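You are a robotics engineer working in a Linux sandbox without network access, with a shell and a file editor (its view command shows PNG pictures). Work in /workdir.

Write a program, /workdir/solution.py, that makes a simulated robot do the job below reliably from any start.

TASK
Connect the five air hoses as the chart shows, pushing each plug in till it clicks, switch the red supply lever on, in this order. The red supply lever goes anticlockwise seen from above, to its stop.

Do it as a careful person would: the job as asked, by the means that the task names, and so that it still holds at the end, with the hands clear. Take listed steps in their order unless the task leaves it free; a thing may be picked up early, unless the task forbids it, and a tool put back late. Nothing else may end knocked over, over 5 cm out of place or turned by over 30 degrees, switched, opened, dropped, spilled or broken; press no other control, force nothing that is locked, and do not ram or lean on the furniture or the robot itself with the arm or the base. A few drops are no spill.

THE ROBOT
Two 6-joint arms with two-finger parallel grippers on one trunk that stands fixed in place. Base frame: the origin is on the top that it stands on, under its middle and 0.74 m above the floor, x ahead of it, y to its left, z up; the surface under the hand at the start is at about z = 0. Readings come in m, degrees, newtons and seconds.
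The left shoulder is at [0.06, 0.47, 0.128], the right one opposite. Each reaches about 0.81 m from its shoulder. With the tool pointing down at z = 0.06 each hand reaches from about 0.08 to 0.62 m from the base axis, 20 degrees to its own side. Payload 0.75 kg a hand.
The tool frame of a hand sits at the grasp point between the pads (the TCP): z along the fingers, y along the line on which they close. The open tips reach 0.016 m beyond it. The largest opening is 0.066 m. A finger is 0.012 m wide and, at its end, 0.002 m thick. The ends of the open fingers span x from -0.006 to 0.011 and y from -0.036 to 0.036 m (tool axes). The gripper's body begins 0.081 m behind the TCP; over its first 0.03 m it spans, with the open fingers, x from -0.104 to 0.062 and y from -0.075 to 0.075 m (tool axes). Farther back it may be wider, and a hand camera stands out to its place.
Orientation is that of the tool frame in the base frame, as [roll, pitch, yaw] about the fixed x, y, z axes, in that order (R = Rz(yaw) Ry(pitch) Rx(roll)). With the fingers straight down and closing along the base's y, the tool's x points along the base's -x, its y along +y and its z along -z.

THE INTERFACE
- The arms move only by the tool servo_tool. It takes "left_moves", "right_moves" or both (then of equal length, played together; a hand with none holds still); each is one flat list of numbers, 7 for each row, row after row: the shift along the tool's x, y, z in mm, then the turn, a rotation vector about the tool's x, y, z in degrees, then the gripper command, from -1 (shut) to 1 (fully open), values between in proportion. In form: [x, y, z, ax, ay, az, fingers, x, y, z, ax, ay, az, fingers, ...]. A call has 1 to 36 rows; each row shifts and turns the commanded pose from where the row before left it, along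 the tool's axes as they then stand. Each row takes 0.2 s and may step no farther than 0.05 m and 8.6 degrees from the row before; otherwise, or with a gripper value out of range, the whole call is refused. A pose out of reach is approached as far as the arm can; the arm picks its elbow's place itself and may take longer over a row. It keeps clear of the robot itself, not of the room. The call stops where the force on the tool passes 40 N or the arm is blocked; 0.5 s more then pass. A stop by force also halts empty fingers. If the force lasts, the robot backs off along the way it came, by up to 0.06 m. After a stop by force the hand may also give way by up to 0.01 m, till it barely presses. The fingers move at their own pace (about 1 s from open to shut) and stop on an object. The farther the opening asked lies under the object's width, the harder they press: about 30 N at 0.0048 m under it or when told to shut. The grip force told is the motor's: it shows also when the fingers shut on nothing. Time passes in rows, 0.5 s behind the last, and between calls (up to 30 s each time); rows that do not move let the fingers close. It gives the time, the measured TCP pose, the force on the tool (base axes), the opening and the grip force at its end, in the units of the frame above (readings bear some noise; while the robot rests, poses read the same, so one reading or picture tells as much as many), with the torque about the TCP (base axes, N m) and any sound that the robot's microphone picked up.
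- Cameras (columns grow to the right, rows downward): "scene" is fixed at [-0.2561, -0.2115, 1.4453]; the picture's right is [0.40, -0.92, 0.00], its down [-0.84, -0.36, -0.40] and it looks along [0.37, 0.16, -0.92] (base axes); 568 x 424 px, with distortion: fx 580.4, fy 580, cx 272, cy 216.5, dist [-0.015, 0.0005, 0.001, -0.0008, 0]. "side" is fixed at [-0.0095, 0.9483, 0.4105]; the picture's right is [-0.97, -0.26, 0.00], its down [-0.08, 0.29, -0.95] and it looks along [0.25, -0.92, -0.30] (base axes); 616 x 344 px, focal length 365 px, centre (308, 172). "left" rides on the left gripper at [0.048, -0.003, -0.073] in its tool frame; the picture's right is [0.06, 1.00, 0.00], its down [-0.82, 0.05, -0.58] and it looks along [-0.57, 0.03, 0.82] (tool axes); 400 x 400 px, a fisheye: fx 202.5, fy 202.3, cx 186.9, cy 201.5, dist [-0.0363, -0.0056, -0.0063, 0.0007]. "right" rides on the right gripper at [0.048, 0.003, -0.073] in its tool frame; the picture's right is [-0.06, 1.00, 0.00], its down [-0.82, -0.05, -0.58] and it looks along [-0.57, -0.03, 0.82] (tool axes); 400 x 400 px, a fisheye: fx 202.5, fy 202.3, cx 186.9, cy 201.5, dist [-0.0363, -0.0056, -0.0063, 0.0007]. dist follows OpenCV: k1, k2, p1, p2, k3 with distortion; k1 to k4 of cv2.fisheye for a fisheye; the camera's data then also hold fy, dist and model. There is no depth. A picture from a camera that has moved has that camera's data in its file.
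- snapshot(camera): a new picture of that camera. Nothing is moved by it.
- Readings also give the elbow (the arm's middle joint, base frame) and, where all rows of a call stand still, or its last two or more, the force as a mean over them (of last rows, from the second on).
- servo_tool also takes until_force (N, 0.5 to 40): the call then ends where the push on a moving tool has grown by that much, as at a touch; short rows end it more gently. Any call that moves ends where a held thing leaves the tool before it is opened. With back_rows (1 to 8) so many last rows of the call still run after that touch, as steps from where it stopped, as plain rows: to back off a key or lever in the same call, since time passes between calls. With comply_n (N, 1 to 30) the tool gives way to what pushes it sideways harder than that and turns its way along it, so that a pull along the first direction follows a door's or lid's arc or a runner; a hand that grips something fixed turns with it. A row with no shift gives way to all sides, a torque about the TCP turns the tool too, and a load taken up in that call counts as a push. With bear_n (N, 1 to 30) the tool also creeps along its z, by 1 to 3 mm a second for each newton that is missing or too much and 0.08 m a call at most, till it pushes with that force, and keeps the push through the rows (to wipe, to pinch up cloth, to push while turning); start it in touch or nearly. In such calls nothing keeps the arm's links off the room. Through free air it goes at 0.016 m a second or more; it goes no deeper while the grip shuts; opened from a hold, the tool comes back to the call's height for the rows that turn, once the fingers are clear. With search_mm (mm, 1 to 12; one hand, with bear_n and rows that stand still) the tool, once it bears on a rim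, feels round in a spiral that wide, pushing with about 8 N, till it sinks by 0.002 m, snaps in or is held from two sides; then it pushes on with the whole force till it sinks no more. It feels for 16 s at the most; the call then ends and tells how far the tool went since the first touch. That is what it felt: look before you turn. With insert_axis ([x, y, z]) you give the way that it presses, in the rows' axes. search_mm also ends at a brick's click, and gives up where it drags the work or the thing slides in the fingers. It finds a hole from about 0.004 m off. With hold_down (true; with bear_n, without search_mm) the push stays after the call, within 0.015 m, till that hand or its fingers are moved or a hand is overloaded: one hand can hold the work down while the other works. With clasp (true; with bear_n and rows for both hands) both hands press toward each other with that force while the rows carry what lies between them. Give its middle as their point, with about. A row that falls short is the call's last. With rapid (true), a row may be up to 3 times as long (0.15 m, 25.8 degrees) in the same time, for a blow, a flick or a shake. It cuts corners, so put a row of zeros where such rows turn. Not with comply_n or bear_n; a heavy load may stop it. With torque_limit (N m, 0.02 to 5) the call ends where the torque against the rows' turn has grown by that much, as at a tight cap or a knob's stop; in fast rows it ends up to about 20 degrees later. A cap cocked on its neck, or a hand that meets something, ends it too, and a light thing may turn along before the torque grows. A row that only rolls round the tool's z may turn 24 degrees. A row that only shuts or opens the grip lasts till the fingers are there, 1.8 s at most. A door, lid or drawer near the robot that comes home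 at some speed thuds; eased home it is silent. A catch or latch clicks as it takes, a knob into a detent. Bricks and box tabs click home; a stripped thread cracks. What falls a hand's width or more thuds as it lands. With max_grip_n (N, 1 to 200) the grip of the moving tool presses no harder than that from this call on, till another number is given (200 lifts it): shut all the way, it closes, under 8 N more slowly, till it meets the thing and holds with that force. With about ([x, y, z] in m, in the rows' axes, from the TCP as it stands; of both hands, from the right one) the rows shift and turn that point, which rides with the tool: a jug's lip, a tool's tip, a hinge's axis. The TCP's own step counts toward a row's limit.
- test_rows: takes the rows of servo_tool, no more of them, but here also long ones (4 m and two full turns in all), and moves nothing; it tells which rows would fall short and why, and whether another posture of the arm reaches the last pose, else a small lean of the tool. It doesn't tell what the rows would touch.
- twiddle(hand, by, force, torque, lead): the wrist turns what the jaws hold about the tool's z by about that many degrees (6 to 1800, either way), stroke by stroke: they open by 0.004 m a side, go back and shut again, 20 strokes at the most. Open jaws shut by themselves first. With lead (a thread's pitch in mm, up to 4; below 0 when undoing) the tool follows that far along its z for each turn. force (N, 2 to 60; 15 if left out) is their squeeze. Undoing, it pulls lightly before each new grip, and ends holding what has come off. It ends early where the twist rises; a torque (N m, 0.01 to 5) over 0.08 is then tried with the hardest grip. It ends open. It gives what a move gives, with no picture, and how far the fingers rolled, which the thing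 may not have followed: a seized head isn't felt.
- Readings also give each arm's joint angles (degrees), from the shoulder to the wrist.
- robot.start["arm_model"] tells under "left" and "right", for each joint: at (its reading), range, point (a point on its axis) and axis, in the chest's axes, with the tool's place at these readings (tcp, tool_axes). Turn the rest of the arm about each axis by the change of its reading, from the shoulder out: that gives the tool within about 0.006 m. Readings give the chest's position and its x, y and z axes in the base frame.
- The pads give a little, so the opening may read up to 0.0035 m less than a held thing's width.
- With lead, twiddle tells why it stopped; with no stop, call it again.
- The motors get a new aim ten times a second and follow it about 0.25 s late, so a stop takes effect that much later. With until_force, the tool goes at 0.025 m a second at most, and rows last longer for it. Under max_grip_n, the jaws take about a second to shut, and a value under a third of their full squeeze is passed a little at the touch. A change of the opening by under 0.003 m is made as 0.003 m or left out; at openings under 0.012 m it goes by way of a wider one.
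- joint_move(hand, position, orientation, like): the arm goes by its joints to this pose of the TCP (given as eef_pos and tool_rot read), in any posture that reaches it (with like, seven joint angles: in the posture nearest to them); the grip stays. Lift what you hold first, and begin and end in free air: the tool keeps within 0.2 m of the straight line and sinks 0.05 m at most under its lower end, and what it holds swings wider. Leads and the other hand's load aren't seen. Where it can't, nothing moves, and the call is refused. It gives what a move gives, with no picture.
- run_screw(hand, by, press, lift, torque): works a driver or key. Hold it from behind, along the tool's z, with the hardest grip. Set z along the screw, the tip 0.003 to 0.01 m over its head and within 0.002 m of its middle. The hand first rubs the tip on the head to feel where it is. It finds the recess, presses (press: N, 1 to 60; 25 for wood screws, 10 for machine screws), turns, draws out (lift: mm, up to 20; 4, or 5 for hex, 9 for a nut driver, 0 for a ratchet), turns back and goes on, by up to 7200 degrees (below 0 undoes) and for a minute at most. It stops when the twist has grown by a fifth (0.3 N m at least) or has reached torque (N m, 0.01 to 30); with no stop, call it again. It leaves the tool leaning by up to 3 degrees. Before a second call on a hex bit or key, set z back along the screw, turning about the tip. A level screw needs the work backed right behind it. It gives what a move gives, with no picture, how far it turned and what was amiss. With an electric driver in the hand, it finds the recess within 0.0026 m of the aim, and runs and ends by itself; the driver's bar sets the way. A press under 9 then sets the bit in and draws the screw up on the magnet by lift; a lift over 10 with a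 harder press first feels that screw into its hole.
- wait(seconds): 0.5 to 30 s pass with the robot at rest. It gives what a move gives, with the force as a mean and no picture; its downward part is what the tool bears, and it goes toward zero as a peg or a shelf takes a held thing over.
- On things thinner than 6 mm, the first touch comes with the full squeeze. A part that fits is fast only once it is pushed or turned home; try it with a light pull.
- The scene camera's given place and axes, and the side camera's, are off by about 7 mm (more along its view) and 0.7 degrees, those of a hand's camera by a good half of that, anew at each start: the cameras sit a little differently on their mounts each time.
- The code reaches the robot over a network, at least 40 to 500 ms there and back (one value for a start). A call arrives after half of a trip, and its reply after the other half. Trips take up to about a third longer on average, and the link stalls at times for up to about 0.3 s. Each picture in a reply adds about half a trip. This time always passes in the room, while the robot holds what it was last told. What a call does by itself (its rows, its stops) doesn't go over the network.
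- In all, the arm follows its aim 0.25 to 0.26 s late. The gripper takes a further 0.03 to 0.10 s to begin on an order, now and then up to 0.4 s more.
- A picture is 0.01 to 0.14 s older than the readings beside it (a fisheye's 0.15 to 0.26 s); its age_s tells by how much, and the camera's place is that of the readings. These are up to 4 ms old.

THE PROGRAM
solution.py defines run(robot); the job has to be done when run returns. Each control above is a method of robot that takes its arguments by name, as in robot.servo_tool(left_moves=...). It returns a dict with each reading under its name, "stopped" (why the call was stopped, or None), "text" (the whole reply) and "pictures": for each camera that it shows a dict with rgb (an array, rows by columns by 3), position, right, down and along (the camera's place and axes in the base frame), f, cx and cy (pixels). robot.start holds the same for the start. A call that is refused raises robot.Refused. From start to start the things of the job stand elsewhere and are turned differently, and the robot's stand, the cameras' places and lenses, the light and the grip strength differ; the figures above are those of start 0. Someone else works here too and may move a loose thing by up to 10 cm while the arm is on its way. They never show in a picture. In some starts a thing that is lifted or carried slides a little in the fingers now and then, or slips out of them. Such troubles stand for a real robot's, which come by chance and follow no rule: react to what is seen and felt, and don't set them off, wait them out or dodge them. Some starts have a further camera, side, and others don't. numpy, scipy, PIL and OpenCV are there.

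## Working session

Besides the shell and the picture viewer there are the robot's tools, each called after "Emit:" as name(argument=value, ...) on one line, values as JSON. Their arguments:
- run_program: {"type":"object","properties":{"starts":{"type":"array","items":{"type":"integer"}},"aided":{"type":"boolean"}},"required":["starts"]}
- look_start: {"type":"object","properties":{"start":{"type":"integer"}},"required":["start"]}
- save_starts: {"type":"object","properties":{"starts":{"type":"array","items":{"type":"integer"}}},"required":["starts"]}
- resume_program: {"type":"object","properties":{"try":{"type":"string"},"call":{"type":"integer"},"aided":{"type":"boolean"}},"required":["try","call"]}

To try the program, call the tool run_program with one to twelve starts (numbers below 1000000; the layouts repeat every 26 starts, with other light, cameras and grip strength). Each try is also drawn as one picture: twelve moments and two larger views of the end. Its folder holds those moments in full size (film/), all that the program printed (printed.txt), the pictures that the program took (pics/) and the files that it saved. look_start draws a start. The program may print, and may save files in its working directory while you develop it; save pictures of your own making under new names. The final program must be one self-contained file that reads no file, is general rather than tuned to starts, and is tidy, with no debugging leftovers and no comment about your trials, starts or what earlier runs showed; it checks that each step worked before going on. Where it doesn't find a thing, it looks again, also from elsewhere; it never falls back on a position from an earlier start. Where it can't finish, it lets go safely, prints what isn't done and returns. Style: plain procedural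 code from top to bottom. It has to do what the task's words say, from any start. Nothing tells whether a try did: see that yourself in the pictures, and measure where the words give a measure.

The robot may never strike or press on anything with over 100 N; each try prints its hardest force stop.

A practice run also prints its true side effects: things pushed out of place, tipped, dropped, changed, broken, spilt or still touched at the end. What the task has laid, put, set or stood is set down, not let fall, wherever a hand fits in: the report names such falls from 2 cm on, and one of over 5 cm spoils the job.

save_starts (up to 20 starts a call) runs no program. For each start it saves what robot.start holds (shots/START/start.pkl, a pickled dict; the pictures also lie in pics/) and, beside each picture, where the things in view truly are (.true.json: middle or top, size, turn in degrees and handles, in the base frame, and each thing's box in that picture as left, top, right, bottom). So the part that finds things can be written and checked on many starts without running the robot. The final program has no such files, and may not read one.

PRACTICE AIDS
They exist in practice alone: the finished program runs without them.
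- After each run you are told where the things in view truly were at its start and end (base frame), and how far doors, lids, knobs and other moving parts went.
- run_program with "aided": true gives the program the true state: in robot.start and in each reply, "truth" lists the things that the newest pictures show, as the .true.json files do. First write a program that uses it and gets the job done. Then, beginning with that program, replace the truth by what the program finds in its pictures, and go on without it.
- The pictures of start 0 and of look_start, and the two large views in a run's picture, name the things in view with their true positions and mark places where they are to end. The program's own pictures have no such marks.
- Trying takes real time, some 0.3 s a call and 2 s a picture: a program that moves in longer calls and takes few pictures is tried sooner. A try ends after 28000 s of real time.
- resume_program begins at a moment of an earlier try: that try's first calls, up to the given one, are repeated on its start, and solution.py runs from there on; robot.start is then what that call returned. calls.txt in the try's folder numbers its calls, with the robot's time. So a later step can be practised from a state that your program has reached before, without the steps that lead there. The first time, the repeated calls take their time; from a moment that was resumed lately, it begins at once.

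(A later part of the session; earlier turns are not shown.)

```bash
cd /workdir && cat src/20_vision.py
```

```text
# ---------------------------------------------------------------- seeing

def balanced(rgb):
    """The picture divided by the colour of the grey bench, which fills most of it."""
    pixels = rgb[::3, ::3].reshape(-1, 3).astype(np.float32)
    top = pixels.max(1)
    grey = pixels[(top - pixels.min(1) < 0.22 * top) & (top > 0.55 * np.percentile(top, 88))]
    return rgb.astype(np.float32) / np.median(grey if len(grey) else pixels + 1, 0)


def colour_maps(image, reach):
    """For each hose colour, how much of every pixel has it. Black is told from what lies within reach px."""
    hue, saturation, value = cv2.split(cv2.cvtColor(cv2.GaussianBlur(image, (0, 0), 0.5), cv2.COLOR_RGB2HSV))
    strength = saturation * value / (value + 0.1)
    maps = {name: np.clip((strength / full - 0.15) / 0.7, 0, 1) * (np.abs(wrapped(hue - tint)) < 24)
            * np.clip((value - 0.25) / 0.15, 0, 1) for name, (tint, full) in TINTS.items()}
    size = 2 * int(reach) + 1
    around = cv2.morphologyEx(cv2.GaussianBlur(np.minimum(value, 1.1), (0, 0), 1.5), cv2.MORPH_CLOSE,
                              cv2.getStructuringElement(cv2.MORPH_ELLIPSE, (size, size)))
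    maps['black'] = (np.clip((0.68 - value / np.sqrt(np.maximum(around, 0.05))) / 0.26, 0, 1) * (around > 0.45)
                     * np.clip((0.4 - strength) / 0.12, 0, 1))
    return maps


def peaks(score, least, apart):
    """Places of the local maxima of a map, the highest first."""
    found, score = [], score.copy()
    while len(found) < 12:
        _, top, _, (column, row) = cv2.minMaxLoc(score)
        if top < least:
            break
        found.append((row, column))
        cv2.circle(score, (column, row), int(apart), -1.0, -1)
    return found


def plane_grid(origin, first, second, first_span, second_span, step):
    a, b = np.meshgrid(np.arange(*first_span, step), np.arange(*second_span, step), indexing='ij')
    return origin + a[..., None] * np.asarray(first) + b[..., None] * np.asarray(second)


def bench_grid(height, step):
    return plane_grid([*BENCH_CORNER, height], [1, 0, 0], [0, 1, 0], (0, 0.8), (0, 1.4), step)


def find_main_valve(cam):
    """A rough rail pose (x, y, heading) from the big blue block, or None."""
    low, high = np.array(MAIN_VALVE)
    grid = bench_grid(high[2] - 0.012, 0.002)
    blue = (sample(cam, colour_maps(cam['image'], 3)['blue'], grid) > 0.5).astype(np.uint8)
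    blue = cv2.morphologyEx(cv2.morphologyEx(blue, cv2.MORPH_OPEN, np.ones((5, 5))), cv2.MORPH_CLOSE, np.ones((9, 9)))
    count, labels, stats, _ = cv2.connectedComponentsWithStats(blue)
    if count < 2:
        return None
    points = grid[labels == 1 + stats[1:, 4].argmax()][:, :2]
    middle, sides, angle = cv2.minAreaRect(points.astype(np.float32))
    yaw = (angle + (90 if sides[0] > sides[1] else 0) + 90) % 180 - 90
    if not 0.85 < max(sides) / (high[1] - low[1]) < 1.35 or not 0.04 < min(sides) < 0.13:
        return None
    return np.r_[middle - (attitude(yaw) @ (low + high) / 2)[:2], yaw]


def find_bores(cam, rail, around, sideways, upright):
    """Dark bores in blue collars on the ports' plane near a point: (place, pixel, score), best first."""
    step, edge = 0.0004, 16
    spans = [(-half - edge * step, half + (edge + 0.5) * step) for half in (upright, sideways)]
    grid = plane_grid(around, [0, 0, 1], heading(rail[2] + 90), *spans, step)
    face = sample(cam, cam['image'], grid)
    radius = (np.hypot(*np.mgrid[-edge:edge + 1, -edge:edge + 1]) * step).astype(np.float32)
    pattern, within = np.clip((radius - 0.0023) / 0.0014, 0, 1), (radius < 0.006).astype(np.float32)
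    blueness = face[..., 2] - face[..., 0]
    score = sum(np.nan_to_num(cv2.matchTemplate(layer, pattern, cv2.TM_CCOEFF_NORMED, mask=within), 0, 0, 0, 0)
                for layer in (blueness, face[..., 2])) / 2
    collar = cv2.matchTemplate(blueness, pattern * within / (pattern * within).sum(), cv2.TM_CCORR)
    score = (score * (collar > 0.15)).astype(np.float32)
    found = []
    for row, column in peaks(score, 0.58, 0.012 / step):
        window = np.s_[max(row - 3, 0):row + 4, max(column - 3, 0):column + 4]
        weight = np.maximum(score[window] - 0.85 * score[row, column], 0)[..., None]
        place = (grid[edge:-edge, edge:-edge][window] * weight).sum((0, 1)) / weight.sum()
        found.append((place, project(cam, place), score[row, column]))
    return found


def learn_fingers(arm, cams):
    """The open fingers are what stays dark in all pictures; their corners locate the camera."""
    light = np.percentile([cv2.GaussianBlur(cam['image'].max(2), (0, 0), 0.6) for cam in cams], 85, axis=0)
    light = light.astype(np.float32)
    arm.fingers = cv2.dilate((light < 0.6).astype(np.uint8), np.ones((5, 5))) > 0
    on_tool = placed_camera(arm, cams[0], np.zeros(3), np.eye(3), np.zeros(12))
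    arm.corner_pixels = []
    for side, (u, v) in zip((-1, 1), project(on_tool, FINGER_CORNERS).astype(int)):
        patch = cv2.resize(light[v - 28:v + 28, u - 28:u + 28], None, fx=4, fy=4)
        dark = patch < (np.percentile(patch, 4) + np.percentile(patch, 70)) / 2
        labels = cv2.connectedComponents(cv2.morphologyEx(dark.astype(np.uint8), cv2.MORPH_OPEN, np.ones((3, 3))))[1]
        rows, columns = np.nonzero(labels == 1 + np.bincount(labels[-1], minlength=2)[1:].argmax())
        corner = (rows + 0.8 * side * columns).argmin()
        arm.corner_pixels.append((np.array([columns[corner], rows[corner]]) + 0.5) / 4 - 0.5 + [u - 28, v - 28])


def free_view(job, cam):
    """Which pixels can show the open bench: not the fingers, the rail, seated plugs or the robot."""
    hidden = job.arms[cam['hand']].fingers.astype(np.uint8)
    hidden[:4] = hidden[:, :4] = hidden[:, -4:] = 1
    solids = [from_rail(job.rail, corners(((low[0], y, low[2]), (high[0], min(y + 0.05, high[1]), high[2]))))
              for low, high in RAIL_BOXES for y in np.arange(low[1], high[1], 0.05)]
    solids += [port_place(job.rail, port) + corners(((-0.032, -0.012, -0.01), (0, 0.012, 0.01))) @ attitude(job.rail[2]).T
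               for port in job.seated]
    for (x, y), radius, top in robot_posts(job):
        solids.append(np.vstack([ring(z, radius)[:, [1, 2, 0]] for z in (0, top)]) + [x, y, 0])
    for solid in solids:
        if (unit(solid - cam['position']) @ cam['along']).min() > 0.1:
            cv2.fillConvexPoly(hidden, np.round(outline(cam, solid)).astype(np.int32), 1)
    return (hidden == 0).astype(np.float32)


def robot_posts(job):
    """The robot's own feet as upright cylinders: (middle, radius, top)."""
    posts = [((0.0, 0.0), 0.040, 0.035), ((0.0, 0.0), 0.028, 0.09), ((-0.015, 0.0), 0.02, 0.3)]
    for arm in job.arms.values():
        posts += [(arm.shoulder[:2], 0.100, 0.012), (arm.shoulder[:2], 0.065, 0.16),
                  (arm.shoulder[:2] - [0.08, 0], 0.065, 0.09)]
    return posts


def plug_edges(cam, place, axes):
    """Points on the edges of a plug that the camera sees, their normals in the picture, and which edge has which."""
    eye = (cam['position'] - place) @ axes
    rear, front = ring(-BODY_HALF, BODY_RADIUS, 6), ring(BODY_HALF, BODY_RADIUS, 6)
    facing = ring(0, 1, 6, 30) @ eye > 0.866 * BODY_RADIUS
    lines = [(rear[i], front[i]) for i in range(6) if facing[i] or facing[i - 1]]
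    lines += [(front[i], front[(i + 1) % 6]) for i in range(6) if facing[i]]
    lines += [(rear[i], rear[(i + 1) % 6]) for i in range(6) if facing[i] or eye[0] < -BODY_HALF]
    on_body = len(lines)

    def rim(x, radius, angle):
        return ring(x, radius, 1, bearing(eye[1:]) + angle)[0]

    lines += [(rim(-BODY_HALF, 0.0045, a), rim(COLLAR_END, 0.004, a)) for a in (-95, 95)]
    lines += [(rim(-BODY_HALF, 0.0045, a), rim(-BODY_HALF, 0.0045, a + 45)) for a in (-45, 0)]
    lines += [(rim(COLLAR_END, 0.0027, -40), rim(COLLAR_END, 0.0027, 40))]
    on_collar = len(lines)
    lines += [(rim(BODY_HALF, STEM_RADIUS, a), rim(STEM_TIP - 0.001, STEM_RADIUS, a)) for a in (-90, 90)]
    lines += [(rim(STEM_TIP, 0.0026, -35), rim(STEM_TIP, 0.0026, 35))]
    counts = [int(np.linalg.norm(b - a) / 0.0015) + 2 for a, b in lines]
    points = np.vstack([a + (b - a) * np.linspace(0.12, 0.88, count)[:, None] for (a, b), count in zip(lines, counts)])
    ways, edge = np.repeat([unit(b - a) for a, b in lines], counts, 0), np.repeat(range(len(lines)), counts)
    pixels = project(cam, place + points @ axes.T)
    collar = np.vstack([ring(-BODY_HALF, COLLAR_RADIUS), ring(COLLAR_END, COLLAR_RADIUS), ring(-0.03, 0.002)])
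    clear_of_collar, clear_of_body = (outside(outline(cam, place + solid @ axes.T), pixels) > 1.5
                                      for solid in (collar, np.vstack([rear, front])))
    shown = np.where(edge < on_body, clear_of_collar, (edge < on_collar) | clear_of_body)
    if 'free' in cam:
        shown &= sample(cam, cam['free'], place + points[None] @ axes.T)[0] > 0.5
    along = unit(project(cam, place + (points + 0.001 * ways) @ axes.T) - pixels)
    return points[shown], along[shown, ::-1] * [1, -1], (edge[shown] == np.unique(edge[shown])[:, None]) * 1.0


def edge_score(image, pixels, normals, members, reach):
    """How well edges of the picture run through these pixels, for each set of them."""
    first, second = (cv2.remap(image, (pixels + side * reach * normals).astype(np.float32), None, cv2.INTER_LINEAR)
                     for side in (-1, 1))
    counts = members.sum(1)
    contrast = np.linalg.norm(members @ (first - second), axis=-1) / counts
    return np.sqrt(contrast + 0.02) @ np.sqrt(counts) / np.sqrt(counts).sum()


def fit_plug(cam, pose_of, trials, shifts, steps, penalty):
    """Fit a plug's edges to a picture: (score, numbers). The first three numbers are the plug's place.

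    Every trial is tried at all shifts; the best few are then refined by multiples of steps.
    """
    def edges_at(numbers):
        points, normals, members = plug_edges(cam, *pose_of(numbers))

        def score(trial, moved, reach):
            place, axes = pose_of(trial)
            pixels = project(cam, place + points @ axes.T + moved[:, None])
            return edge_score(cam['soft'], pixels, normals, members, reach) - penalty(trial)

        return score if len(points) > 20 else lambda trial, moved, reach: np.zeros(len(moved))

    starts, fits = [], []
    for trial in trials:
        scores = edges_at(trial)(trial, shifts, 1.5)
        starts.append((scores.max(), np.r_[trial[:3] + shifts[scores.argmax()], trial[3:]]))
    for _, start in sorted(starts, key=lambda pair: -pair[0])[:3]:
        score, count = edges_at(start), len(steps)
        result = minimize(lambda by: -score(start + by @ steps, np.zeros((1, 3)), 1.0)[0], np.zeros(count),
                          method='Nelder-Mead', options=dict(initial_simplex=np.vstack([np.zeros(count), np.eye(count)]),
                                                             xatol=0.1, fatol=2e-4, maxfev=70 * count))
        fits.append((-result.fun, start + result.x @ steps))
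    return max(fits, key=lambda pair: pair[0])


def hose_evidence(cam, seen, place, yaw):
    """How clearly a hose leaves a lying plug backward, straight or bent."""
    length, bend = np.meshgrid(np.arange(0.005, 0.035, 0.002), np.arange(-30.0, 30.1, 2.5))
    local = np.stack([COLLAR_END - length * np.sinc(bend * length / np.pi), bend * length ** 2 / 2,
                      -np.minimum(length / 10, 0.004)], -1)
    return max(sample(cam, seen, place + (local + [0, side, 0]) @ attitude(yaw).T).mean(1).max()
               for side in (-0.002, 0, 0.002))


def find_plugs(job, cam, colours=COLOURS):
    """The plugs that lie on the bench in a hand camera's picture, taken with open fingers."""
    step, height = 0.0015, cam['position'][2]
    maps = colour_maps(cam['image'], 0.024 * cam['f'] / height)
    free = cam['free'] = free_view(job, cam)
    things = cam['things'] = np.minimum(sum(maps.values()), 1) * free
    span = (-min(1.4 * height, 0.5), min(1.4 * height, 0.5))
    grid = plane_grid([*cam['position'][:2], LYING_Z], [1, 0, 0], [0, 1, 0], span, span, step)
    on_bench = (to_rail(job.rail, grid)[..., 0] < 0.04) & (np.abs(grid[..., 1]) < 0.62) & (grid[..., 0] > -0.085)
    disc = cv2.getStructuringElement(cv2.MORPH_ELLIPSE, (11, 11)).astype(np.float32)
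    plugs, every = [], sample(cam, things, grid)
    for colour in colours:
        seen = maps[colour] * free
        plan = (sample(cam, seen, grid) * on_bench).astype(np.float32)
        plan = np.maximum(plan, np.minimum(cv2.dilate(plan, disc[2:-2, 2:-2]), 0.5 * every))
        for spot in peaks(cv2.filter2D(plan, -1, disc / disc.sum()), 0.55, 0.02 / step):
            plug = examine_plug(cam, seen, colour, grid[spot])
            if plug and all(np.linalg.norm(plug.place - other.place) > 0.012 for other in plugs):
                plug.clutter = clutter_round(cam, plug, things, things - seen)
                plugs.append(plug)
    return plugs


def darker_than_bench(cam, place, yaw):
    """How many times lighter it is just outside a plug's outline than in it, nearly all round. Shadows fade instead."""
    body = np.vstack([ring(x, BODY_RADIUS, 6) for x in (-BODY_HALF, BODY_HALF)])
    border = outline(cam, place + body @ attitude(yaw).T)
    reach = max(1.5, 0.0015 * pixels_per_metre(cam, place))
    pixels = np.round(border.mean(0)).astype(int) + np.mgrid[-40:41, -40:41].reshape(2, -1).T
    pixels = pixels[((pixels >= 0) & (pixels < cam['free'].shape[::-1])).all(1)]
    gap, value = outside(border, pixels), cam['image'][pixels[:, 1], pixels[:, 0]].max(1)
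    halo = (gap > reach) & (gap < 2 * reach)
    return np.percentile(value[halo], 25) / (np.percentile(value[gap < 0], 40) + 0.01)


def examine_plug(cam, seen, colour, spot):
    """The plug at a blob of its colour, or None where the blob is something else."""
    box = plane_grid(np.zeros(3), [1, 0, 0], [0, 1, 0], (-0.011, 0.0115), (-0.007, 0.0075), 0.002)
    yaws = sorted(range(0, 360, 10), key=lambda yaw: -sample(cam, seen, spot + box @ attitude(yaw).T).mean()
                  - 0.3 * hose_evidence(cam, seen, spot, yaw))
    shifts = plane_grid(np.zeros(3), [1, 0, 0], [0, 1, 0], (-0.0078, 0.008), (-0.0078, 0.008), 0.0013).reshape(-1, 3)
    score, numbers = fit_plug(cam, lambda n: (n[:3], attitude(n[3])), [np.r_[spot, yaw] for yaw in yaws[:10]],
                              shifts, np.diag([0.0007, 0.0007, 0, 4.0])[[0, 1, 3]], lambda n: 0)
    place, yaw = numbers[:3], numbers[3]
    behind, before = hose_evidence(cam, seen, place, yaw), hose_evidence(cam, seen, place, yaw + 180)
    body = place + box @ attitude(yaw).T
    visible, filled = sample(cam, cam['free'], place + 1.3 * box @ attitude(yaw).T).mean(), sample(cam, seen, body).mean()
    covered = sample(cam, cam['things'], body).mean() - filled
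    if score < 0.33 or visible < 0.6 or filled < 0.25 or filled + 0.5 * covered < 0.5:
        return None
    if colour == 'black' and (filled < 0.7 or darker_than_bench(cam, place, yaw) < 1.28):
        return None
    return Record(colour=colour, place=place, yaw=wrapped(yaw + (180 if before > behind + 0.2 else 0)), close=None,
                  dark=2, score=score, filled=filled, behind=behind, before=before,  #dev
                  doubt=max(0.3 - abs(behind - before), 0) * 2.5 + max(0.85 - visible, 0) * 2 + max(0.6 - filled, 0) * 2,
                  pixel=project(cam, place), sharpness=pixels_per_metre(cam, place) * filled * visible ** 2,
                  plain=visible > 0.95 and filled > 0.8 and behind > before + 0.3)


NEAR_PLUG = plane_grid(np.zeros(3), [1, 0, 0], [0, 1, 0], (-0.03, 0.0305), (-0.04, 0.0405), 0.001)


def clutter_round(cam, plug, things, foreign):
    """What lies on NEAR_PLUG besides the plug itself: hoses count 1, other plugs 5."""
    x, y = NEAR_PLUG[..., 0], NEAR_PLUG[..., 1]
    grid = plug.place + NEAR_PLUG @ attitude(plug.yaw).T
    own = (np.abs(y) < BODY_RADIUS + 0.003) & (x < BODY_HALF + 0.004) | (np.abs(y) < 0.005)
    clutter = np.where(own, sample(cam, foreign, grid), sample(cam, things, grid - [0, 0, 0.004]))
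    solid = cv2.morphologyEx((clutter > 0.5).astype(np.uint8), cv2.MORPH_OPEN, np.ones((8, 8)))
    return clutter + 4 * solid


def finger_points(opening, side):
    """Points on one finger's hull, in the tool frame."""
    return np.array([[0.0025 + front * min(0.0065 + 0.31 * up, 0.024),
                      side * (opening / 2 + outer * min(0.002 + 0.36 * up, 0.017)), FINGER_TIP_Z - up]
                     for up in (0, 0.008, 0.016, 0.026, 0.038, 0.05, 0.075) for front in (-1, 1) for outer in (0, 1)])


def held_axes(numbers):
    """A held plug's axes in the tool frame. Its numbers: place, yaw, the tool's pitch that levels it, roll."""
    return (attitude(numbers[3], 0, -numbers[4]).T * [-1, 1, -1]).T @ attitude(0, numbers[5])


def see_held_plug(arm, cam, held):
    """Bring the plug's pose in the fingers up to date. Tells whether it is there, stem first."""
    on_tool, last = placed_camera(arm, cam, np.zeros(3), np.eye(3), arm.errors), held.numbers
    sight = unit(last[:3] - on_tool['position'])
    ways = np.eye(6)
    ways[0, :3], ways[2, :3] = np.cross([0, 1, 0], sight), sight
    shifts = np.array(list(product(np.arange(-12, 12.1, 0.8), (-1, -0.5, 0, 0.5, 1), (-4, 0, 4)))) @ ways[:3, :3] / 1000
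    trials = [np.r_[last[0], 0, last[2], 0, last[4] + change, roll] for change in range(-32, 33, 8)
              for roll in ((0, -12, 12) if arm.width > 0.0157 else (30, -18, 18))]
    score, numbers = fit_plug(on_tool, lambda n: (n[:3], held_axes(n)), trials, shifts,
                              np.diag([0.0005, 0.0003, 0.0015, 1.0, 3.0, 5.0]) @ ways,
                              lambda n: np.hypot(n[4] - last[4], 4) / 7000)
    place, axes = numbers[:3], held_axes(np.r_[numbers[:5], 0])
    body = plane_grid(np.zeros(3), [1, 0, 0], [0, 1, 0], (-0.002, 0.008), (-0.004, 0.0045), 0.002)
    hose = plane_grid(np.zeros(3), [0, 1, 0], [1, 0, 0], (-0.002, 0.0025), (-0.0275, -0.024), 0.001)
    on_body, on_hose = (has_colour(sample(on_tool, cam['image'], place + grid @ axes.T), held.colour).mean()
                        for grid in (body, hose))
    held.note = 'score %.2f body %.2f hose %.2f' % (score, on_body, on_hose)  #dev
    if score < 0.33 or on_body < 0.3 or on_hose < 0.2:
        return False
    held.numbers = numbers
    return True


def has_colour(pixels, colour):
    hue, saturation, value = cv2.split(cv2.cvtColor(pixels, cv2.COLOR_RGB2HSV))
    if colour == 'black':
        return (value < 0.5) & (saturation * value < 0.1)
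    return (np.abs(wrapped(hue - TINTS[colour][0])) < 24) & (saturation > 0.2)


def tip_in_tool(held):
    return held.numbers[:3] + STEM_TIP * held_axes(held.numbers)[:, 0]


def stem_tip(held):
    place, axes = tool_pose(held.arm)
    return place + axes @ tip_in_tool(held)
```

```bash
cd /workdir && cat src/30_calib.py src/40_plan.py
```

```text
# ---------------------------------------------------------------- calibration

ERROR_SPREAD = np.r_[np.radians([0.8, 0.7, 0.7, 2.0, 2.0, 2.5]), 0.004, 0.004, 0.006, np.radians([0.5] * 3)]


def calibrate(job):
    """Adjust both arms' errors, the rail's pose and the places of lying plugs to all sightings."""
    arms = [job.arms[hand] for hand in HANDS]
    guess = np.r_[arms[0].errors, arms[1].errors, job.rail, np.ravel([place[:2] for place in job.marks])]
    expected = np.r_[np.zeros(24), guess[24:]]
    spread = np.r_[ERROR_SPREAD, ERROR_SPREAD, 0.03, 0.03, 4.0, np.full(len(guess) - 27, 0.03)]
    ports = [[PORT_X, y, PORT_Z] for y in PORT_Y]
    known = {}

    def misfit(numbers):
        marks = numbers[27:].reshape(-1, 2)
        places = np.vstack([from_rail(numbers[24:27], ports), np.c_[marks, np.full(len(marks), LYING_Z)]])
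        parts = []
        for arm, errors in zip(arms, numbers[:24].reshape(2, 12)):
            views = [view for view in job.views if view.cam['hand'] == arm.hand]
            key = (arm.hand, errors.tobytes())
            if key not in known:
                known[key] = [true_camera(arm, view.cam, errors) for view in views]
            for view, cam in zip(views, known[key]):
                parts.append((project(cam, places[view.marks]) - view.pixels) / view.blur)
            if arm.corner_pixels and views:
                on_tool = placed_camera(arm, views[0].cam, np.zeros(3), np.eye(3), errors)
                parts.append((project(on_tool, FINGER_CORNERS) - arm.corner_pixels) / 0.5)
        pixels = np.concatenate([part.ravel() for part in parts])
        return np.r_[pixels / (1 + (pixels / 2.5) ** 2) ** 0.3, (numbers - expected) / spread]

    numbers = least_squares(misfit, guess, x_scale=spread, max_nfev=25, ftol=1e-4).x
    arms[0].errors, arms[1].errors, job.rail = numbers[:12], numbers[12:24], numbers[24:27]
    job.marks = [np.r_[xy, LYING_Z] for xy in numbers[27:].reshape(-1, 2)]


def add_view(job, cam, marks, pixels, blur):
    """Note where landmarks were seen: the ports come first in their numbering, then job.marks."""
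    if len(marks):
        job.views.append(Record(cam=cam, marks=list(marks), pixels=np.array(pixels), blur=blur))


def sight_ports(job, cam):
    """Note the bores that a picture shows between the fingers."""
    ports, pixels = [], []
    for port in range(len(PORT_Y)):
        place = port_place(job.rail, port)
        if port not in job.seated and abs(unit(place - cam['position']) @ cam['right']) < 0.5:
            for _, pixel, score in find_bores(cam, job.rail, place, 0.016, 0.016)[:1]:
                if score > 0.68:
                    ports.append(port)
                    pixels.append(pixel)
    add_view(job, cam, ports, pixels, 0.5)
    return len(ports)


def sight_valve_end(job, cam, ports):
    """Tell two neighbouring ports by this: only one of them sits on the blue block."""
    middle = (port_place(job.rail, ports[0]) + port_place(job.rail, ports[1])) / 2
    bores = [bore for bore in find_bores(cam, job.rail, middle, 0.1, 0.035) if bore[2] > 0.68]
    bores.sort(key=lambda bore: -to_rail(job.rail, bore[0])[1])
    blue = colour_maps(cam['image'], 3)['blue']
    beside = np.array([[[0.01, y, z] for y in (-0.014, 0.014) for z in (-0.008, 0.0)]]) @ attitude(job.rail[2]).T
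    on_blue = [sample(cam, blue, bore[0] + beside).mean() > 0.4 for bore in bores]
    wanted = [MAIN_VALVE[0][1] < PORT_Y[port] < MAIN_VALVE[1][1] for port in ports]
    for i in range(len(bores) - 1):
        gap = np.linalg.norm(bores[i][0] - bores[i + 1][0]) / (PORT_Y[ports[0]] - PORT_Y[ports[1]])
        if on_blue[i:i + 2] == wanted and 0.7 < gap < 1.4:
            add_view(job, cam, ports, [bores[i][1], bores[i + 1][1]], 0.5)
            return True
    return False


def look_from(job, arm, place, yaw=0.0, pitch=0.0):
    """Go there over the top of everything with open fingers and take a picture."""
    arm.opening, angles = FULL_OPENING, (yaw, 0, pitch)
    legs = [(place, angles, 0.045)]
    if min(arm.place[2], place[2]) < 0.13 and np.linalg.norm((arm.place - place)[:2]) > 0.16:
        legs = [([*arm.place[:2], max(arm.place[2], 0.15)], arm.angles, 0.045),
                ([*place[:2], max(place[2], 0.15)], angles, 0.045)] + legs
    move(job, arm, *legs, rest=2)
    return snapshot(job, arm)


def lookout(arm):
    """Where a hand waits out of the other's way and sees its half of the bench."""
    return np.array([0.27, 0.28 * arm.side, 0.28])


def find_rail(job):
    for arm in job.arms.values():
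        move(job, arm, ([0.27, 0.31 * arm.side, 0.33], (0, 0, 0), 0.045))
    scene = dict(job.robot.snapshot(camera='scene')['pictures']['scene'])
    job.scene = dict(scene, image=balanced(scene['rgb']))
    job.rail = find_main_valve(job.scene)
    for place in ([0.30, 0.08, 0.3], [0.38, 0.12, 0.32], [0.24, 0.02, 0.3]):
        if job.rail is None:
            job.rail = find_main_valve(look_from(job, job.arms['left'], np.array(place)))
    if job.rail is None:
        raise Unfinished('the valve rail was not found')


def survey(job):
    """Calibrate each hand along its part of the rail, then on the plugs seen from several sides."""
    pictures = []
    for arm, ends, others in ((job.arms['left'], (3, 4), (0, 2, 5)), (job.arms['right'], (7, 8), (9, 6))):
        def before(y, back, height):
            place = from_rail(job.rail, [PORT_X - back, y, height])
            return within_reach(arm, place, (0, 0, 0))

        middle, cams = (PORT_Y[ends[0]] + PORT_Y[ends[1]]) / 2, []
        for aside, back in ((0, 0.09), (0.03, 0.11), (-0.03, 0.11), (0, 0.07), (0.06, 0.09), (-0.06, 0.09)):
            cams.append(look_from(job, arm, before(middle + aside, back, 0.085), job.rail[2]))
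            if sight_valve_end(job, cams[-1], ends):
                break
        else:
            raise Unfinished('the ports were not found')
        calibrate(job)
        stops = [(PORT_Y[port], 0.06, 0.07, 0) for port in others[::-1]]
        stops += [(PORT_Y[others[0]] - 0.05 * arm.side, 0.14, 0.13, -25), (middle, 0.14, 0.13, 25)]
        for y, back, height, yaw in stops:
            cams.append(look_from(job, arm, before(y, back, height), job.rail[2] + yaw * arm.side))
            if sight_ports(job, cams[-1]):
                calibrate(job)
        for x, y, yaw in ((0.2, 0.06, 100), (0.2, 0.1, -10), (0.26, 0.27, -100)):
            cams.append(look_from(job, arm, np.array([x, y * arm.side, 0.2]), yaw * arm.side))
        cams.append(look_from(job, arm, lookout(arm), 0, LOOKOUT_PITCH))
        learn_fingers(arm, cams)
        calibrate(job)
        pictures += cams
    colours = []
    for cam in pictures:
        cam = true_camera(job.arms[cam['hand']], cam)
        plugs = [plug for plug in find_plugs(job, cam) if plug.plain]
        marks = []
        for plug in plugs:
            near = [i for i, place in enumerate(job.marks)
                    if colours[i] == plug.colour and np.linalg.norm(place - plug.place) < 0.03]
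            if not near:
                colours.append(plug.colour)
                job.marks.append(plug.place)
            marks.append(len(PORT_Y) + (near[0] if near else len(colours) - 1))
        add_view(job, cam, marks, [plug.pixel for plug in plugs], 0.7)
    calibrate(job)


# ---------------------------------------------------------------- planning a grasp

HAND_BODY = np.array([[x, y, z] for x in (-0.104, -0.05, 0.0, 0.062) for y in (-0.075, -0.03, 0.03, 0.075)
                      for z in (-0.081, -0.14)] + [[x, y, -0.064] for x in (0.03, 0.07) for y in (-0.022, 0.022)])


def seated_box(port):
    low = np.array([PORT_X + COLLAR_END - BODY_HALF, PORT_Y[port] - BODY_RADIUS, PORT_Z - BODY_RADIUS])
    return low, np.array([PORT_X, PORT_Y[port] + BODY_RADIUS, PORT_Z + BODY_RADIUS])


def room_for_hand(job, place, angles, opening):
    """How near the hand comes to the rail, the plugs seated in it, the wall and the robot's feet."""
    points = np.vstack([finger_points(opening, -1), finger_points(opening, 1), HAND_BODY])
    points = place + points @ tool_axes(angles).T
    boxes = np.array(list(RAIL_BOXES) + [seated_box(port) for port in job.seated])
    local = to_rail(job.rail, points)[:, None]
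    beyond = np.maximum(boxes[:, 0] - local, local - boxes[:, 1])
    rail = (np.linalg.norm(np.maximum(beyond, 0), axis=2) + np.minimum(beyond.max(2), 0)).min()
    feet = min(np.maximum(np.linalg.norm(points[:, :2] - middle, axis=1) - radius, points[:, 2] - top).min()
               for middle, radius, top in robot_posts(job))
    return min(rail, feet - 0.008, points[:, 1].min() - WALL_Y)


def grip_place(place, angles):
    """Where the tool stands when it holds a plug lying there, the lower fingertip just off the bench."""
    axes = tool_axes(angles)
    height = TIP_GAP - (FINGER_ENDS @ axes[2]).min()
    along = (LYING_Z - height - axes[2, 0] * GRIP_X) / axes[2, 2]
    return np.r_[place[:2], LYING_Z] - axes @ [GRIP_X, 0, along]


def seating_lean(job, arm, port, pitch):
    """The least lean with which this arm reaches the port holding a plug at this pitch, or None."""
    place = port_place(job.rail, port) - 0.013 * heading(job.rail[2]) + 0.009 * UP
    for lean in (0, 5, 10, 15):
        angles = (job.rail[2], -lean * arm.side, pitch)
        if reach_left(arm, place, angles) > 0.012:
            return angles[1]
    return None


def clutter_cost(plug, opening, skew):
    """How much of other things the fingers would land on or sweep in."""
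    local = NEAR_PLUG @ attitude(skew)
    x, y = np.abs(local[..., 0]), np.abs(local[..., 1])
    swept = (x < 0.011) & (y < opening / 2 + 0.004)
    brushed = (x < 0.014) & (y < opening / 2 + 0.009) & (plug.clutter > 2)
    return plug.clutter[swept | brushed].sum() / 40


def hose_end(job, colour, port):
    """1 for the port of a hose's left end, -1 for that of its right one."""
    return 1 if port == min(job.wiring[colour]) else -1


def bent_yaw(job, yaw, end):
    """A plug's heading, counted so that turning it to the rail's bends the hose into a plain U."""
    return job.rail[2] + 110 * end + wrapped(yaw - job.rail[2] - 110 * end)


def grasps(job, arm, plug, port=None):
    """This arm's best way to take the plug for each way round the wrist can turn, cheapest first.

    With a port, only the one that can seat the plug there.
    """
    if np.linalg.norm((plug.place - arm.shoulder)[:2]) > 0.67:
        return []
    if port is None:
        yaws, leans = wrapped(plug.yaw) + np.array([0, -180, 180, -360, 360]), (0, -12, 12, -24, 24)
        pitches = {pitch: 0 for pitch in (10, 0, -15, 20)}
    else:
        yaws, leans = [bent_yaw(job, plug.yaw, hose_end(job, plug.colour, port))], (0, -12, 12)
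        pitches = {pitch: seating_lean(job, arm, port, pitch) for pitch in (10, 0, 20)}
    ways = []
    for skew, opening in product((0, -10, 10, -20, 20), (0.038, 0.031, 0.026)):
        if opening > 0.024 + 0.0006 * abs(skew):
            fingers = (skew / 15) ** 2 + (0.038 - opening) ** 2 / 0.00015 + clutter_cost(plug, opening, skew)
            ways += [(fingers + abs(pitch - 10) / 25 + abs(later) / 15 + (lean / 12) ** 2, skew, lean, pitch, opening)
                     for lean in leans for pitch, later in pitches.items() if later is not None]
    found = []
    for yaw in yaws:
        best, reaches = Record(cost=np.inf), {}
        for cost, skew, lean, pitch, opening in sorted(ways) if abs(yaw - bearing(plug.place - arm.shoulder)) < 200 else []:
            if cost > best.cost:
                break
            angles = (yaw + skew, lean, pitch)
            if angles not in reaches:
                place = grip_place(plug.place, angles)
                reaches[angles] = place, min(reach_left(arm, place + up * UP, angles) for up in (0, 0.05))
            place, reach = reaches[angles]
            room = room_for_hand(job, place, angles, opening) if reach > 0.004 else 0
            cost += max(0.008 - room, 0) * 200 + max(0.02 - reach, 0) * 40 + trouble(job, plug, angles)
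            if room > 0.002 and cost < best.cost:
                best = Record(cost=cost, arm=arm, plug=plug, angles=np.array(angles), place=place, opening=opening,
                              skew=skew, reversed=abs(wrapped(yaw - plug.yaw)) > 90)
        found += [best] if best.cost < np.inf else []
    return sorted(found, key=lambda grasp: grasp.cost)


def trouble(job, plug, angles):
    """What speaks against a grasp because ones like it have failed."""
    return sum(1.0 + 2.5 * np.exp(-(np.linalg.norm(angles - failed.angles) / 12) ** 2) for failed in job.failures
               if np.linalg.norm(failed.plug.place - plug.place) < 0.025 and failed.plug.colour == plug.colour)


# ---------------------------------------------------------------- choosing what to do next

EXTRA_MOVE = 5.0


def free_ports(job, colour):
    return [port for port in job.wiring[colour] if port not in job.seated]


def anchor_of(job, colour):
    """Where the hose leaves its one seated plug, or None."""
    for port in job.wiring[colour]:
        if port in job.seated:
            return port_place(job.rail, port) + (COLLAR_END - BODY_HALF) * heading(job.rail[2])
    return None


def dragged(plug, *stops):
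    """A guess at where a plug gets to while the hose's other end is carried through these places."""
    place, yaw = plug.place, plug.yaw
    for stop in stops:
        offset = (place - stop) * [1, 1, 0]
        pulled = np.linalg.norm(offset) - HOSE_LENGTH - 0.02
        if pulled > 0:
            place = place - unit(offset) * pulled
            yaw += min(pulled / 0.08, 1) * wrapped(bearing(offset) - yaw)
    return Record(place=place, yaw=yaw, colour=plug.colour)


def way_to_port(job, port):
    return [from_rail(job.rail, [x, PORT_Y[port], 0]) for x in (LANE_X + 0.03, PORT_X - BODY_HALF)]


def awkwardness(job, plug, port):
    """About how many extra moves a plug that lies so needs before it can go into the port."""
    yaw, excess = bent_yaw(job, plug.yaw, hose_end(job, plug.colour, port)), np.inf
    for arm in job.servers[port]:
        offset = plug.place - arm.shoulder
        far = np.hypot(offset[0], offset[1])
        excess = min(excess, (max(far - 0.54, 0) + max(0.22 - far, 0)) / 0.07
                     + max(abs(yaw - bearing(offset)) - 150, 0) / 40)
    excess += (max(0.11 - np.hypot(*plug.place[:2]), 0) + max(plug.place[0] - job.rail[0] - PORT_X + 0.06, 0)) / 0.05
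    return min(excess, 1) + 0.15 * excess


def prospects(job, ends, ports):
    """About how many extra moves the loose ends of a hose need before they are in these ports."""
    if len(ports) == 1:
        return 1.5 * awkwardness(job, ends[0], ports[0]) if ends else 0.7
    return min(awkwardness(job, order[0], first)
               + prospects(job, [dragged(end, *way_to_port(job, first)) for end in order[1:]], [second])
               for order in permutations(ends) for first, second in permutations(ports))


def under_loop(job, colour, place):
    """Whether this hose will hang over the place once it is connected."""
    x, y, _ = to_rail(job.rail, place)
    left, right = (PORT_Y[port] for port in sorted(job.wiring[colour]))
    return x > LOOP_X and right - 0.025 < y < left + 0.025


def resting_places(job, plug, mates):
    """Where the plug could be laid down with its hose at ease, and what each is worth: cheapest first."""
    ports, anchor, spots = free_ports(job, plug.colour), anchor_of(job, plug.colour), []
    if anchor is None:
        for x, y in product((LANE_X - 0.03, LANE_X + 0.01, LANE_X + 0.05, LANE_X + 0.09), np.arange(-0.39, 0.4, 0.03)):
            place = np.array([job.rail[0] + x, y, LYING_Z])
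            away = place - (mates[0].place if mates else plug.place - 0.3 * heading(plug.yaw))
            spots += [(place, plug.yaw + wrapped(bearing(away) + bend - plug.yaw),
                       abs(bend) / 70 + 8 * max(HOSE_LENGTH - np.linalg.norm(away), 0)) for bend in (0, -35, 35)]
    else:
        end = hose_end(job, plug.colour, ports[0])
        for arc, chord, bend in product(range(-45, 166, 15), (1.0, 0.85), (0, -25, 25)):
            place = anchor + chord * (HOSE_LENGTH + 0.01) * np.sinc(arc / 360) * heading(job.rail[2] + end * (180 - arc / 2))
            spots.append((np.r_[place[:2], LYING_Z], job.rail[2] + end * (180 - arc) + bend,
                          abs(bend) / 50 + 3 * (1 - chord) + max(arc - 90, 0) / 60))
    rated = []
    for place, yaw, strain in spots:
        if place[0] < 0.02 or to_rail(job.rail, place)[0] > PORT_X - 0.07 or np.linalg.norm(place - plug.place) < 0.02:
            continue
        spot = Record(place=place, yaw=yaw, colour=plug.colour)
        others = [np.linalg.norm(other.place - place) for other in job.plugs if other is not plug]
        spot.cost = (strain + EXTRA_MOVE * prospects(job, [spot] + [dragged(mate, place) for mate in mates], ports)
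                     + 8 * litter_at(job, place) + 8 * np.exp(-(np.array(others) / 0.04) ** 2).sum()
                     + 2.5 * any(under_loop(job, colour, place) for colour in COLOURS if not free_ports(job, colour))
                     + 2 * np.linalg.norm(place - plug.place))
        rated.append(spot)
    return sorted(rated, key=lambda spot: spot.cost)


def laying_angles(job, grasp, spot):
    """The tool's angles when it lays the plug on the spot, or None where the arm cannot do that."""
    yaw, ports = grasp.plug.yaw, free_ports(job, spot.colour)
    if len(ports) == 1:
        yaw = bent_yaw(job, yaw, hose_end(job, spot.colour, ports[0]))
    angles = grasp.angles + [spot.yaw - yaw, 0, 0]
    place = grip_place(spot.place, angles)
    if (min(reach_left(grasp.arm, place + up * UP, angles) for up in (0, 0.05)) > 0.004
            and room_for_hand(job, place, angles, 0.03) > 0.012):
        return angles
    return None


def moves_for(job, plug):
    """What can be done with this plug: records with a cost, a grasp, and a port or a spot to take it to."""
    ports = free_ports(job, plug.colour)
    mates = [other for other in job.plugs if other.colour == plug.colour and other is not plug]
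    start = -EXTRA_MOVE * prospects(job, [plug] + mates, ports) + 3 * plug.doubt
    start -= 1.0 * any(under_loop(job, colour, plug.place) for colour in COLOURS if colour != plug.colour)
    moves = []
    for port in ports:
        if len(ports) == 1:
            after = -1.0 + 2.0 * sum(under_loop(job, plug.colour, other.place) for other in job.plugs if other is not plug)
        else:
            after = EXTRA_MOVE * prospects(job, [dragged(mate, *way_to_port(job, port)) for mate in mates],
                                           [other for other in ports if other != port])
            after += max(-20 - hose_end(job, plug.colour, port) * bent_yaw(job, plug.yaw, hose_end(job, plug.colour, port)), 0) / 15
        for arm in job.servers[port]:
            moves += [Record(cost=start + grasp.cost + after + job.misses.count((arm.hand, port)), grasp=grasp, port=port)
                      for grasp in grasps(job, arm, plug, port)]
    if not moves or min(move.cost for move in moves) > 1.5:
        spots = resting_places(job, plug, mates)
        for arm in job.arms.values():
            near = [spot for spot in spots if np.linalg.norm((spot.place - arm.shoulder)[:2]) < 0.6]
            for grasp in grasps(job, arm, plug):
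                spot = next((spot for spot in near if laying_angles(job, grasp, spot) is not None), None)
                if spot:
                    again = job.shifts.count(plug.colour)
                    moves.append(Record(cost=start + grasp.cost + EXTRA_MOVE + spot.cost - 1.5 + again,
                                        grasp=grasp, port=None, spot=spot))
    return moves
```

```bash
cd /workdir && cat src/60_lever.py src/70_main.py devhelp.py dev.py build.py ed.py summ.py
```

```text
# ---------------------------------------------------------------- the lever

LEVER_ANGLES = (0, 0, 25)


def lever_angle(job, cam):
    """How far the lever stands anticlockwise from OFF, or None where it is not seen."""
    red = colour_maps(cam['image'], 3)['red']
    handle = plane_grid([0, 0, LEVER_Z + 0.003], [1, 0, 0], [0, 1, 0], (0.018, LEVER_LENGTH - 0.002), (-0.004, 0.0045), 0.001)
    angles = np.arange(-15, 106)
    cover = np.array([sample(cam, red, from_rail(job.rail, handle @ attitude(angle - 90).T)).mean() for angle in angles])
    return angles[cover > 0.85 * cover.max()].mean() if cover.max() > 0.5 else None


def look_at_lever(job, arm):
    arm.opening = FULL_OPENING
    for back, aside in ((0.0, 0.0), (0.02, 0.02), (0.02, -0.03)):
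        angles = (job.rail[2], 0, 0)
        travel(job, arm, within_reach(arm, from_rail(job.rail, [-0.03 - back, aside - 0.012, CRUISE_Z]), angles), angles)
        angle = lever_angle(job, snapshot(job, arm))
        if angle is not None:
            return angle
    raise Unfinished('the supply lever was not found')


def switch_on(job):
    """Push the lever round with the shut fingers until it is felt and seen to stand at its stop."""
    arm = job.arms['left']
    angles = np.array([job.rail[2], 0, 0]) + LEVER_ANGLES

    def behind(angle, gap, height=0.0):
        """The fingertips beside the handle as it stands at this angle."""
        tip = from_rail(job.rail, attitude(angle - 90) @ [0.033, -0.011 - gap, LEVER_Z + 0.001 + height])
        return tip - tool_axes(angles) @ [0.0025, 0, 0.010]

    park(job, other_arm(job, arm))
    angle = look_at_lever(job, arm)
    for beyond in (0.010, 0.014, 0.018, 0.022):
        arm.opening = 0.0
        travel(job, arm, behind(angle, 0.010, 0.04), angles)
        move(job, arm, (behind(angle, 0.010, 0.02), angles, 0.008), rest=2)
        lead = np.clip(behind(angle, 0.010, 0.02) - tool_pose(arm)[0], -0.008, 0.008) * UP
        move(job, arm, (behind(angle, 0.010) + lead, angles, 0.008), rest=2)
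        print('   lever', angle, mm(tool_pose(arm)[0] - behind(angle, 0.010)))  #dev
        for now, gap in [(now, -0.003) for now in np.arange(angle, 90, 15)] + [(90, -0.003), (90, -beyond)]:
            if not move(job, arm, (behind(now, gap) + lead, angles, 0.004), rest=1):
                break
            error = behind(now, gap) - tool_pose(arm)[0]
            lead += np.clip(error, -0.002, 0.002) * UP
            print('   ', now, mm(error), arm.force, job.reply.get('heard'))  #dev
        move(job, arm, (behind(90, 0.008) + lead, angles, 0.008), (behind(90, 0.008, 0.05), angles, 0.015))
        angle = look_at_lever(job, arm)
        print('   lever now', angle)  #dev
        if angle > 85:
            return
    raise Unfinished('the supply lever is not at its stop')


# ---------------------------------------------------------------- the job

def connect_hoses(job):
    job.servers = [[arm for arm in job.arms.values() if seating_lean(job, arm, port, 10) is not None]
                   for port in range(len(PORT_Y))]
    last, idle = job.arms['right'], 0
    for _ in range(40):
        if len(job.seated) == len(PORT_Y) or idle == 3:
            break
        look_round(job, last)
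        move = next_move(job)
        if move:
            make_move(job, move)
            last, idle = move.grasp.arm, 0
        else:
            idle += 1
        if job.reply['time'] > 1500: break  #dev
    missing = ['%s hose to %s' % (colour, PORT_NAMES[port]) for colour in COLOURS for port in free_ports(job, colour)]
    if missing:
        raise Unfinished('not connected: ' + ', '.join(missing) + '; the supply lever is left off')


def run(robot):
    job = Record(robot=robot, arms={hand: make_arm(robot.start, hand) for hand in HANDS}, heard='', rail=None,
                 views=[], marks=[], seated={}, plugs=[], phantoms=[], failures=[], misses=[], shifts=[])
    take_readings(job, robot.start)
    try:
        find_rail(job)
        survey(job)
        job.wiring = {'green': (1, 2), 'blue': (3, 5), 'yellow': (0, 4), 'red': (6, 8), 'black': (7, 9)}
        connect_hoses(job)
        switch_on(job)
        print('All five hoses are connected and the supply is on.')
    except Unfinished as reason:
        print('Not done:', reason)
    for arm in job.arms.values():
        park(job, arm)
def check_truth(job,held):
    T=job.robot.truth
    if not T: return ''
    lever=[t for t in T if 'lever' in t['name']]
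    if lever: job.pivot=np.array(lever[0]['pivot'])
    place,axes=tool_pose(held.arm); d=axes@held_axes(held.numbers)[:,0]; est=place+axes@held.numbers[:3]+0.0083*d
    c=[t for t in T if t['name']==held.colour+' hose plug']
    if not c or not hasattr(job,'pivot'): return ''
    t=min(c,key=lambda t:np.linalg.norm(t['centre']-est))
    return 'TRUTH err %s pitch err %.1f'%(((to_rail(job.rail,est)-(t['centre']-job.pivot*[1,1,0]))*1000).round(1),np.degrees(np.arcsin(d[2]))-(t['tilt']-90))
def mm(v): return (np.asarray(v)*1000).round(1)


# ---- development wrapper (not part of the final program)
import pickle as _pickle, time as _time, traceback as _traceback, contextlib as _ctx, io as _io
class _Log:
    def __init__(s, robot):
        s.r = robot; s.start = robot.start; s.Refused = robot.Refused; s.log = [('start', {}, robot.start)]; s.truth = robot.start.get('truth')
    def __getattr__(s, name):
        f = getattr(s.r, name)
        def call(**k):
            out = f(**k); s.log.append((name, k, out))
            if out.get('truth'): s.truth = out['truth']
            if name == 'snapshot': print('   [pic %d %s]' % (len(s.log) - 1, k['camera']))
            return out
        return call
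_main = run
def run(robot):
    r = _Log(robot); t = _time.process_time(); w = _time.time(); out = _io.StringIO()
    np.set_printoptions(suppress=True, linewidth=200, legacy='1.25')
    with _ctx.redirect_stdout(out):
        try:
            _main(r)
        except Exception:
            print(_traceback.format_exc())
    _pickle.dump(r.log, open('log.pkl', 'wb'))
    text = out.getvalue(); open('dev.txt', 'w').write(text)
    print('seated %d notseated %d stops %d |' % (text.count('has clicked'), text.count('NOT SEATED'), text.count('STOPPED')), text.strip().splitlines()[-1][:150],
          '| cpu %.0f wall %.0f calls %d' % (_time.process_time() - t, _time.time() - w, len(r.log)))
import sys,glob
mode=sys.argv[1]
t=''.join(open(f).read() for f in sorted(glob.glob('/workdir/src/*.py')))
open('/workdir/core.py','w').write(t+'\n\n'+open('/workdir/devhelp.py').read())
for extra in sys.argv[2:]: t+='\n\n'+open(extra).read()
if mode=='dev': t+='\n\n'+open('/workdir/devhelp.py').read()+open('/workdir/dev.py').read()
else: t=''.join(l for l in t.splitlines(True) if not l.rstrip().endswith('#dev'))
open('/workdir/solution.py','w').write(t)
compile(t,'solution.py','exec')
def sub(f,a,b):
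    f='/workdir/src/'+f; t=open(f).read(); assert t.count(a)==1,(f,a,t.count(a)); open(f,'w').write(t.replace(a,b))
def between(f,a,b,new):
    f='/workdir/src/'+f; t=open(f).read(); i=t.index(a); j=t.index(b,i) if b else len(t); open(f,'w').write(t[:i]+new+t[j:])
H,V,C,P,A,LV,M='10_head.py','20_vision.py','30_calib.py','40_plan.py','50_act.py','60_lever.py','70_main.py'
# compact story of a run: one line for each move
import sys,re
for f in sys.argv[1:]:
    print('==',f); L=open(f'/workdir/runs/{f}/dev.txt').read().splitlines(); cur=''; pics=[]; last=''; pre=''; presses=[]
    def flush_press():
        global cur,presses
        if presses:
            m=max(presses,key=lambda p:p[0]); cur+=' P(%dN,%.0f%s)'%(m[0],max(p[1] for p in presses),'!' if presses[-1][2] else ''); presses=[]
    for l in L:
        s=l.strip()
        if s.startswith('press'):
            g=re.match(r'press \S+ (\d+) \[\s*(\S+)',s); presses.append((int(g[1]),float(g[2]),'SNAP' in s)); continue
        if s.startswith('[pic'): last=s.split()[1]; continue
        if not s.startswith('STOPPED'): flush_press()
        if re.match(r'\d+ (left|right)',s):
            print(cur); s=re.sub(r'array|grasp |cost |\(|\)','',s); s=re.sub(r'\s+',' ',s); s=re.sub(r'\b0\.','.',s); s=re.sub(r'(\d)\. ',r'\1 ',s)
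            cur=pre+'#'+last+' '+s.replace('left','L').replace('right','R'); pre=''
        elif s.startswith('look'): pre+='' if s.split()[1]=='3' else 'look'+s.split()[1]+' '
        elif s.startswith('closer'): pre+='(gone %s #%s) '%(s.split()[1],last) if s.endswith('None') else '+'
        elif s.startswith('down'):
            g=re.search(r'gap (\S+).*?(width (\S+))? ?lifted (\S+)',s); cur+=(' w%s/%s'%(g[3],g[4]) if g and g[4]!='17.0' else '') if g else ' '+s[:60]
        elif s.startswith('held'):
            g=re.search(r'\] \[\s*(\S+)\s+(\S+)',s); cur+=' h#%s(%s)'%(last,'%.0f'%float(g[2]) if 'True' in s else 'UNSEEN')
        elif s.startswith('STOPPED'): cur+=' STOP<%s>'%' '.join(s.split()[3:8])
        elif s.startswith('NOT'): cur+=' FAIL'
        elif s.startswith('not seen'): cur+=' notseen#%s %s'%(last,s[9:])
        elif s.startswith('again'): cur+=' regrip'
        elif s.startswith(('Not done','All five','Traceback','lever now')): cur+='\n'+s[:100]
    print(cur)
```

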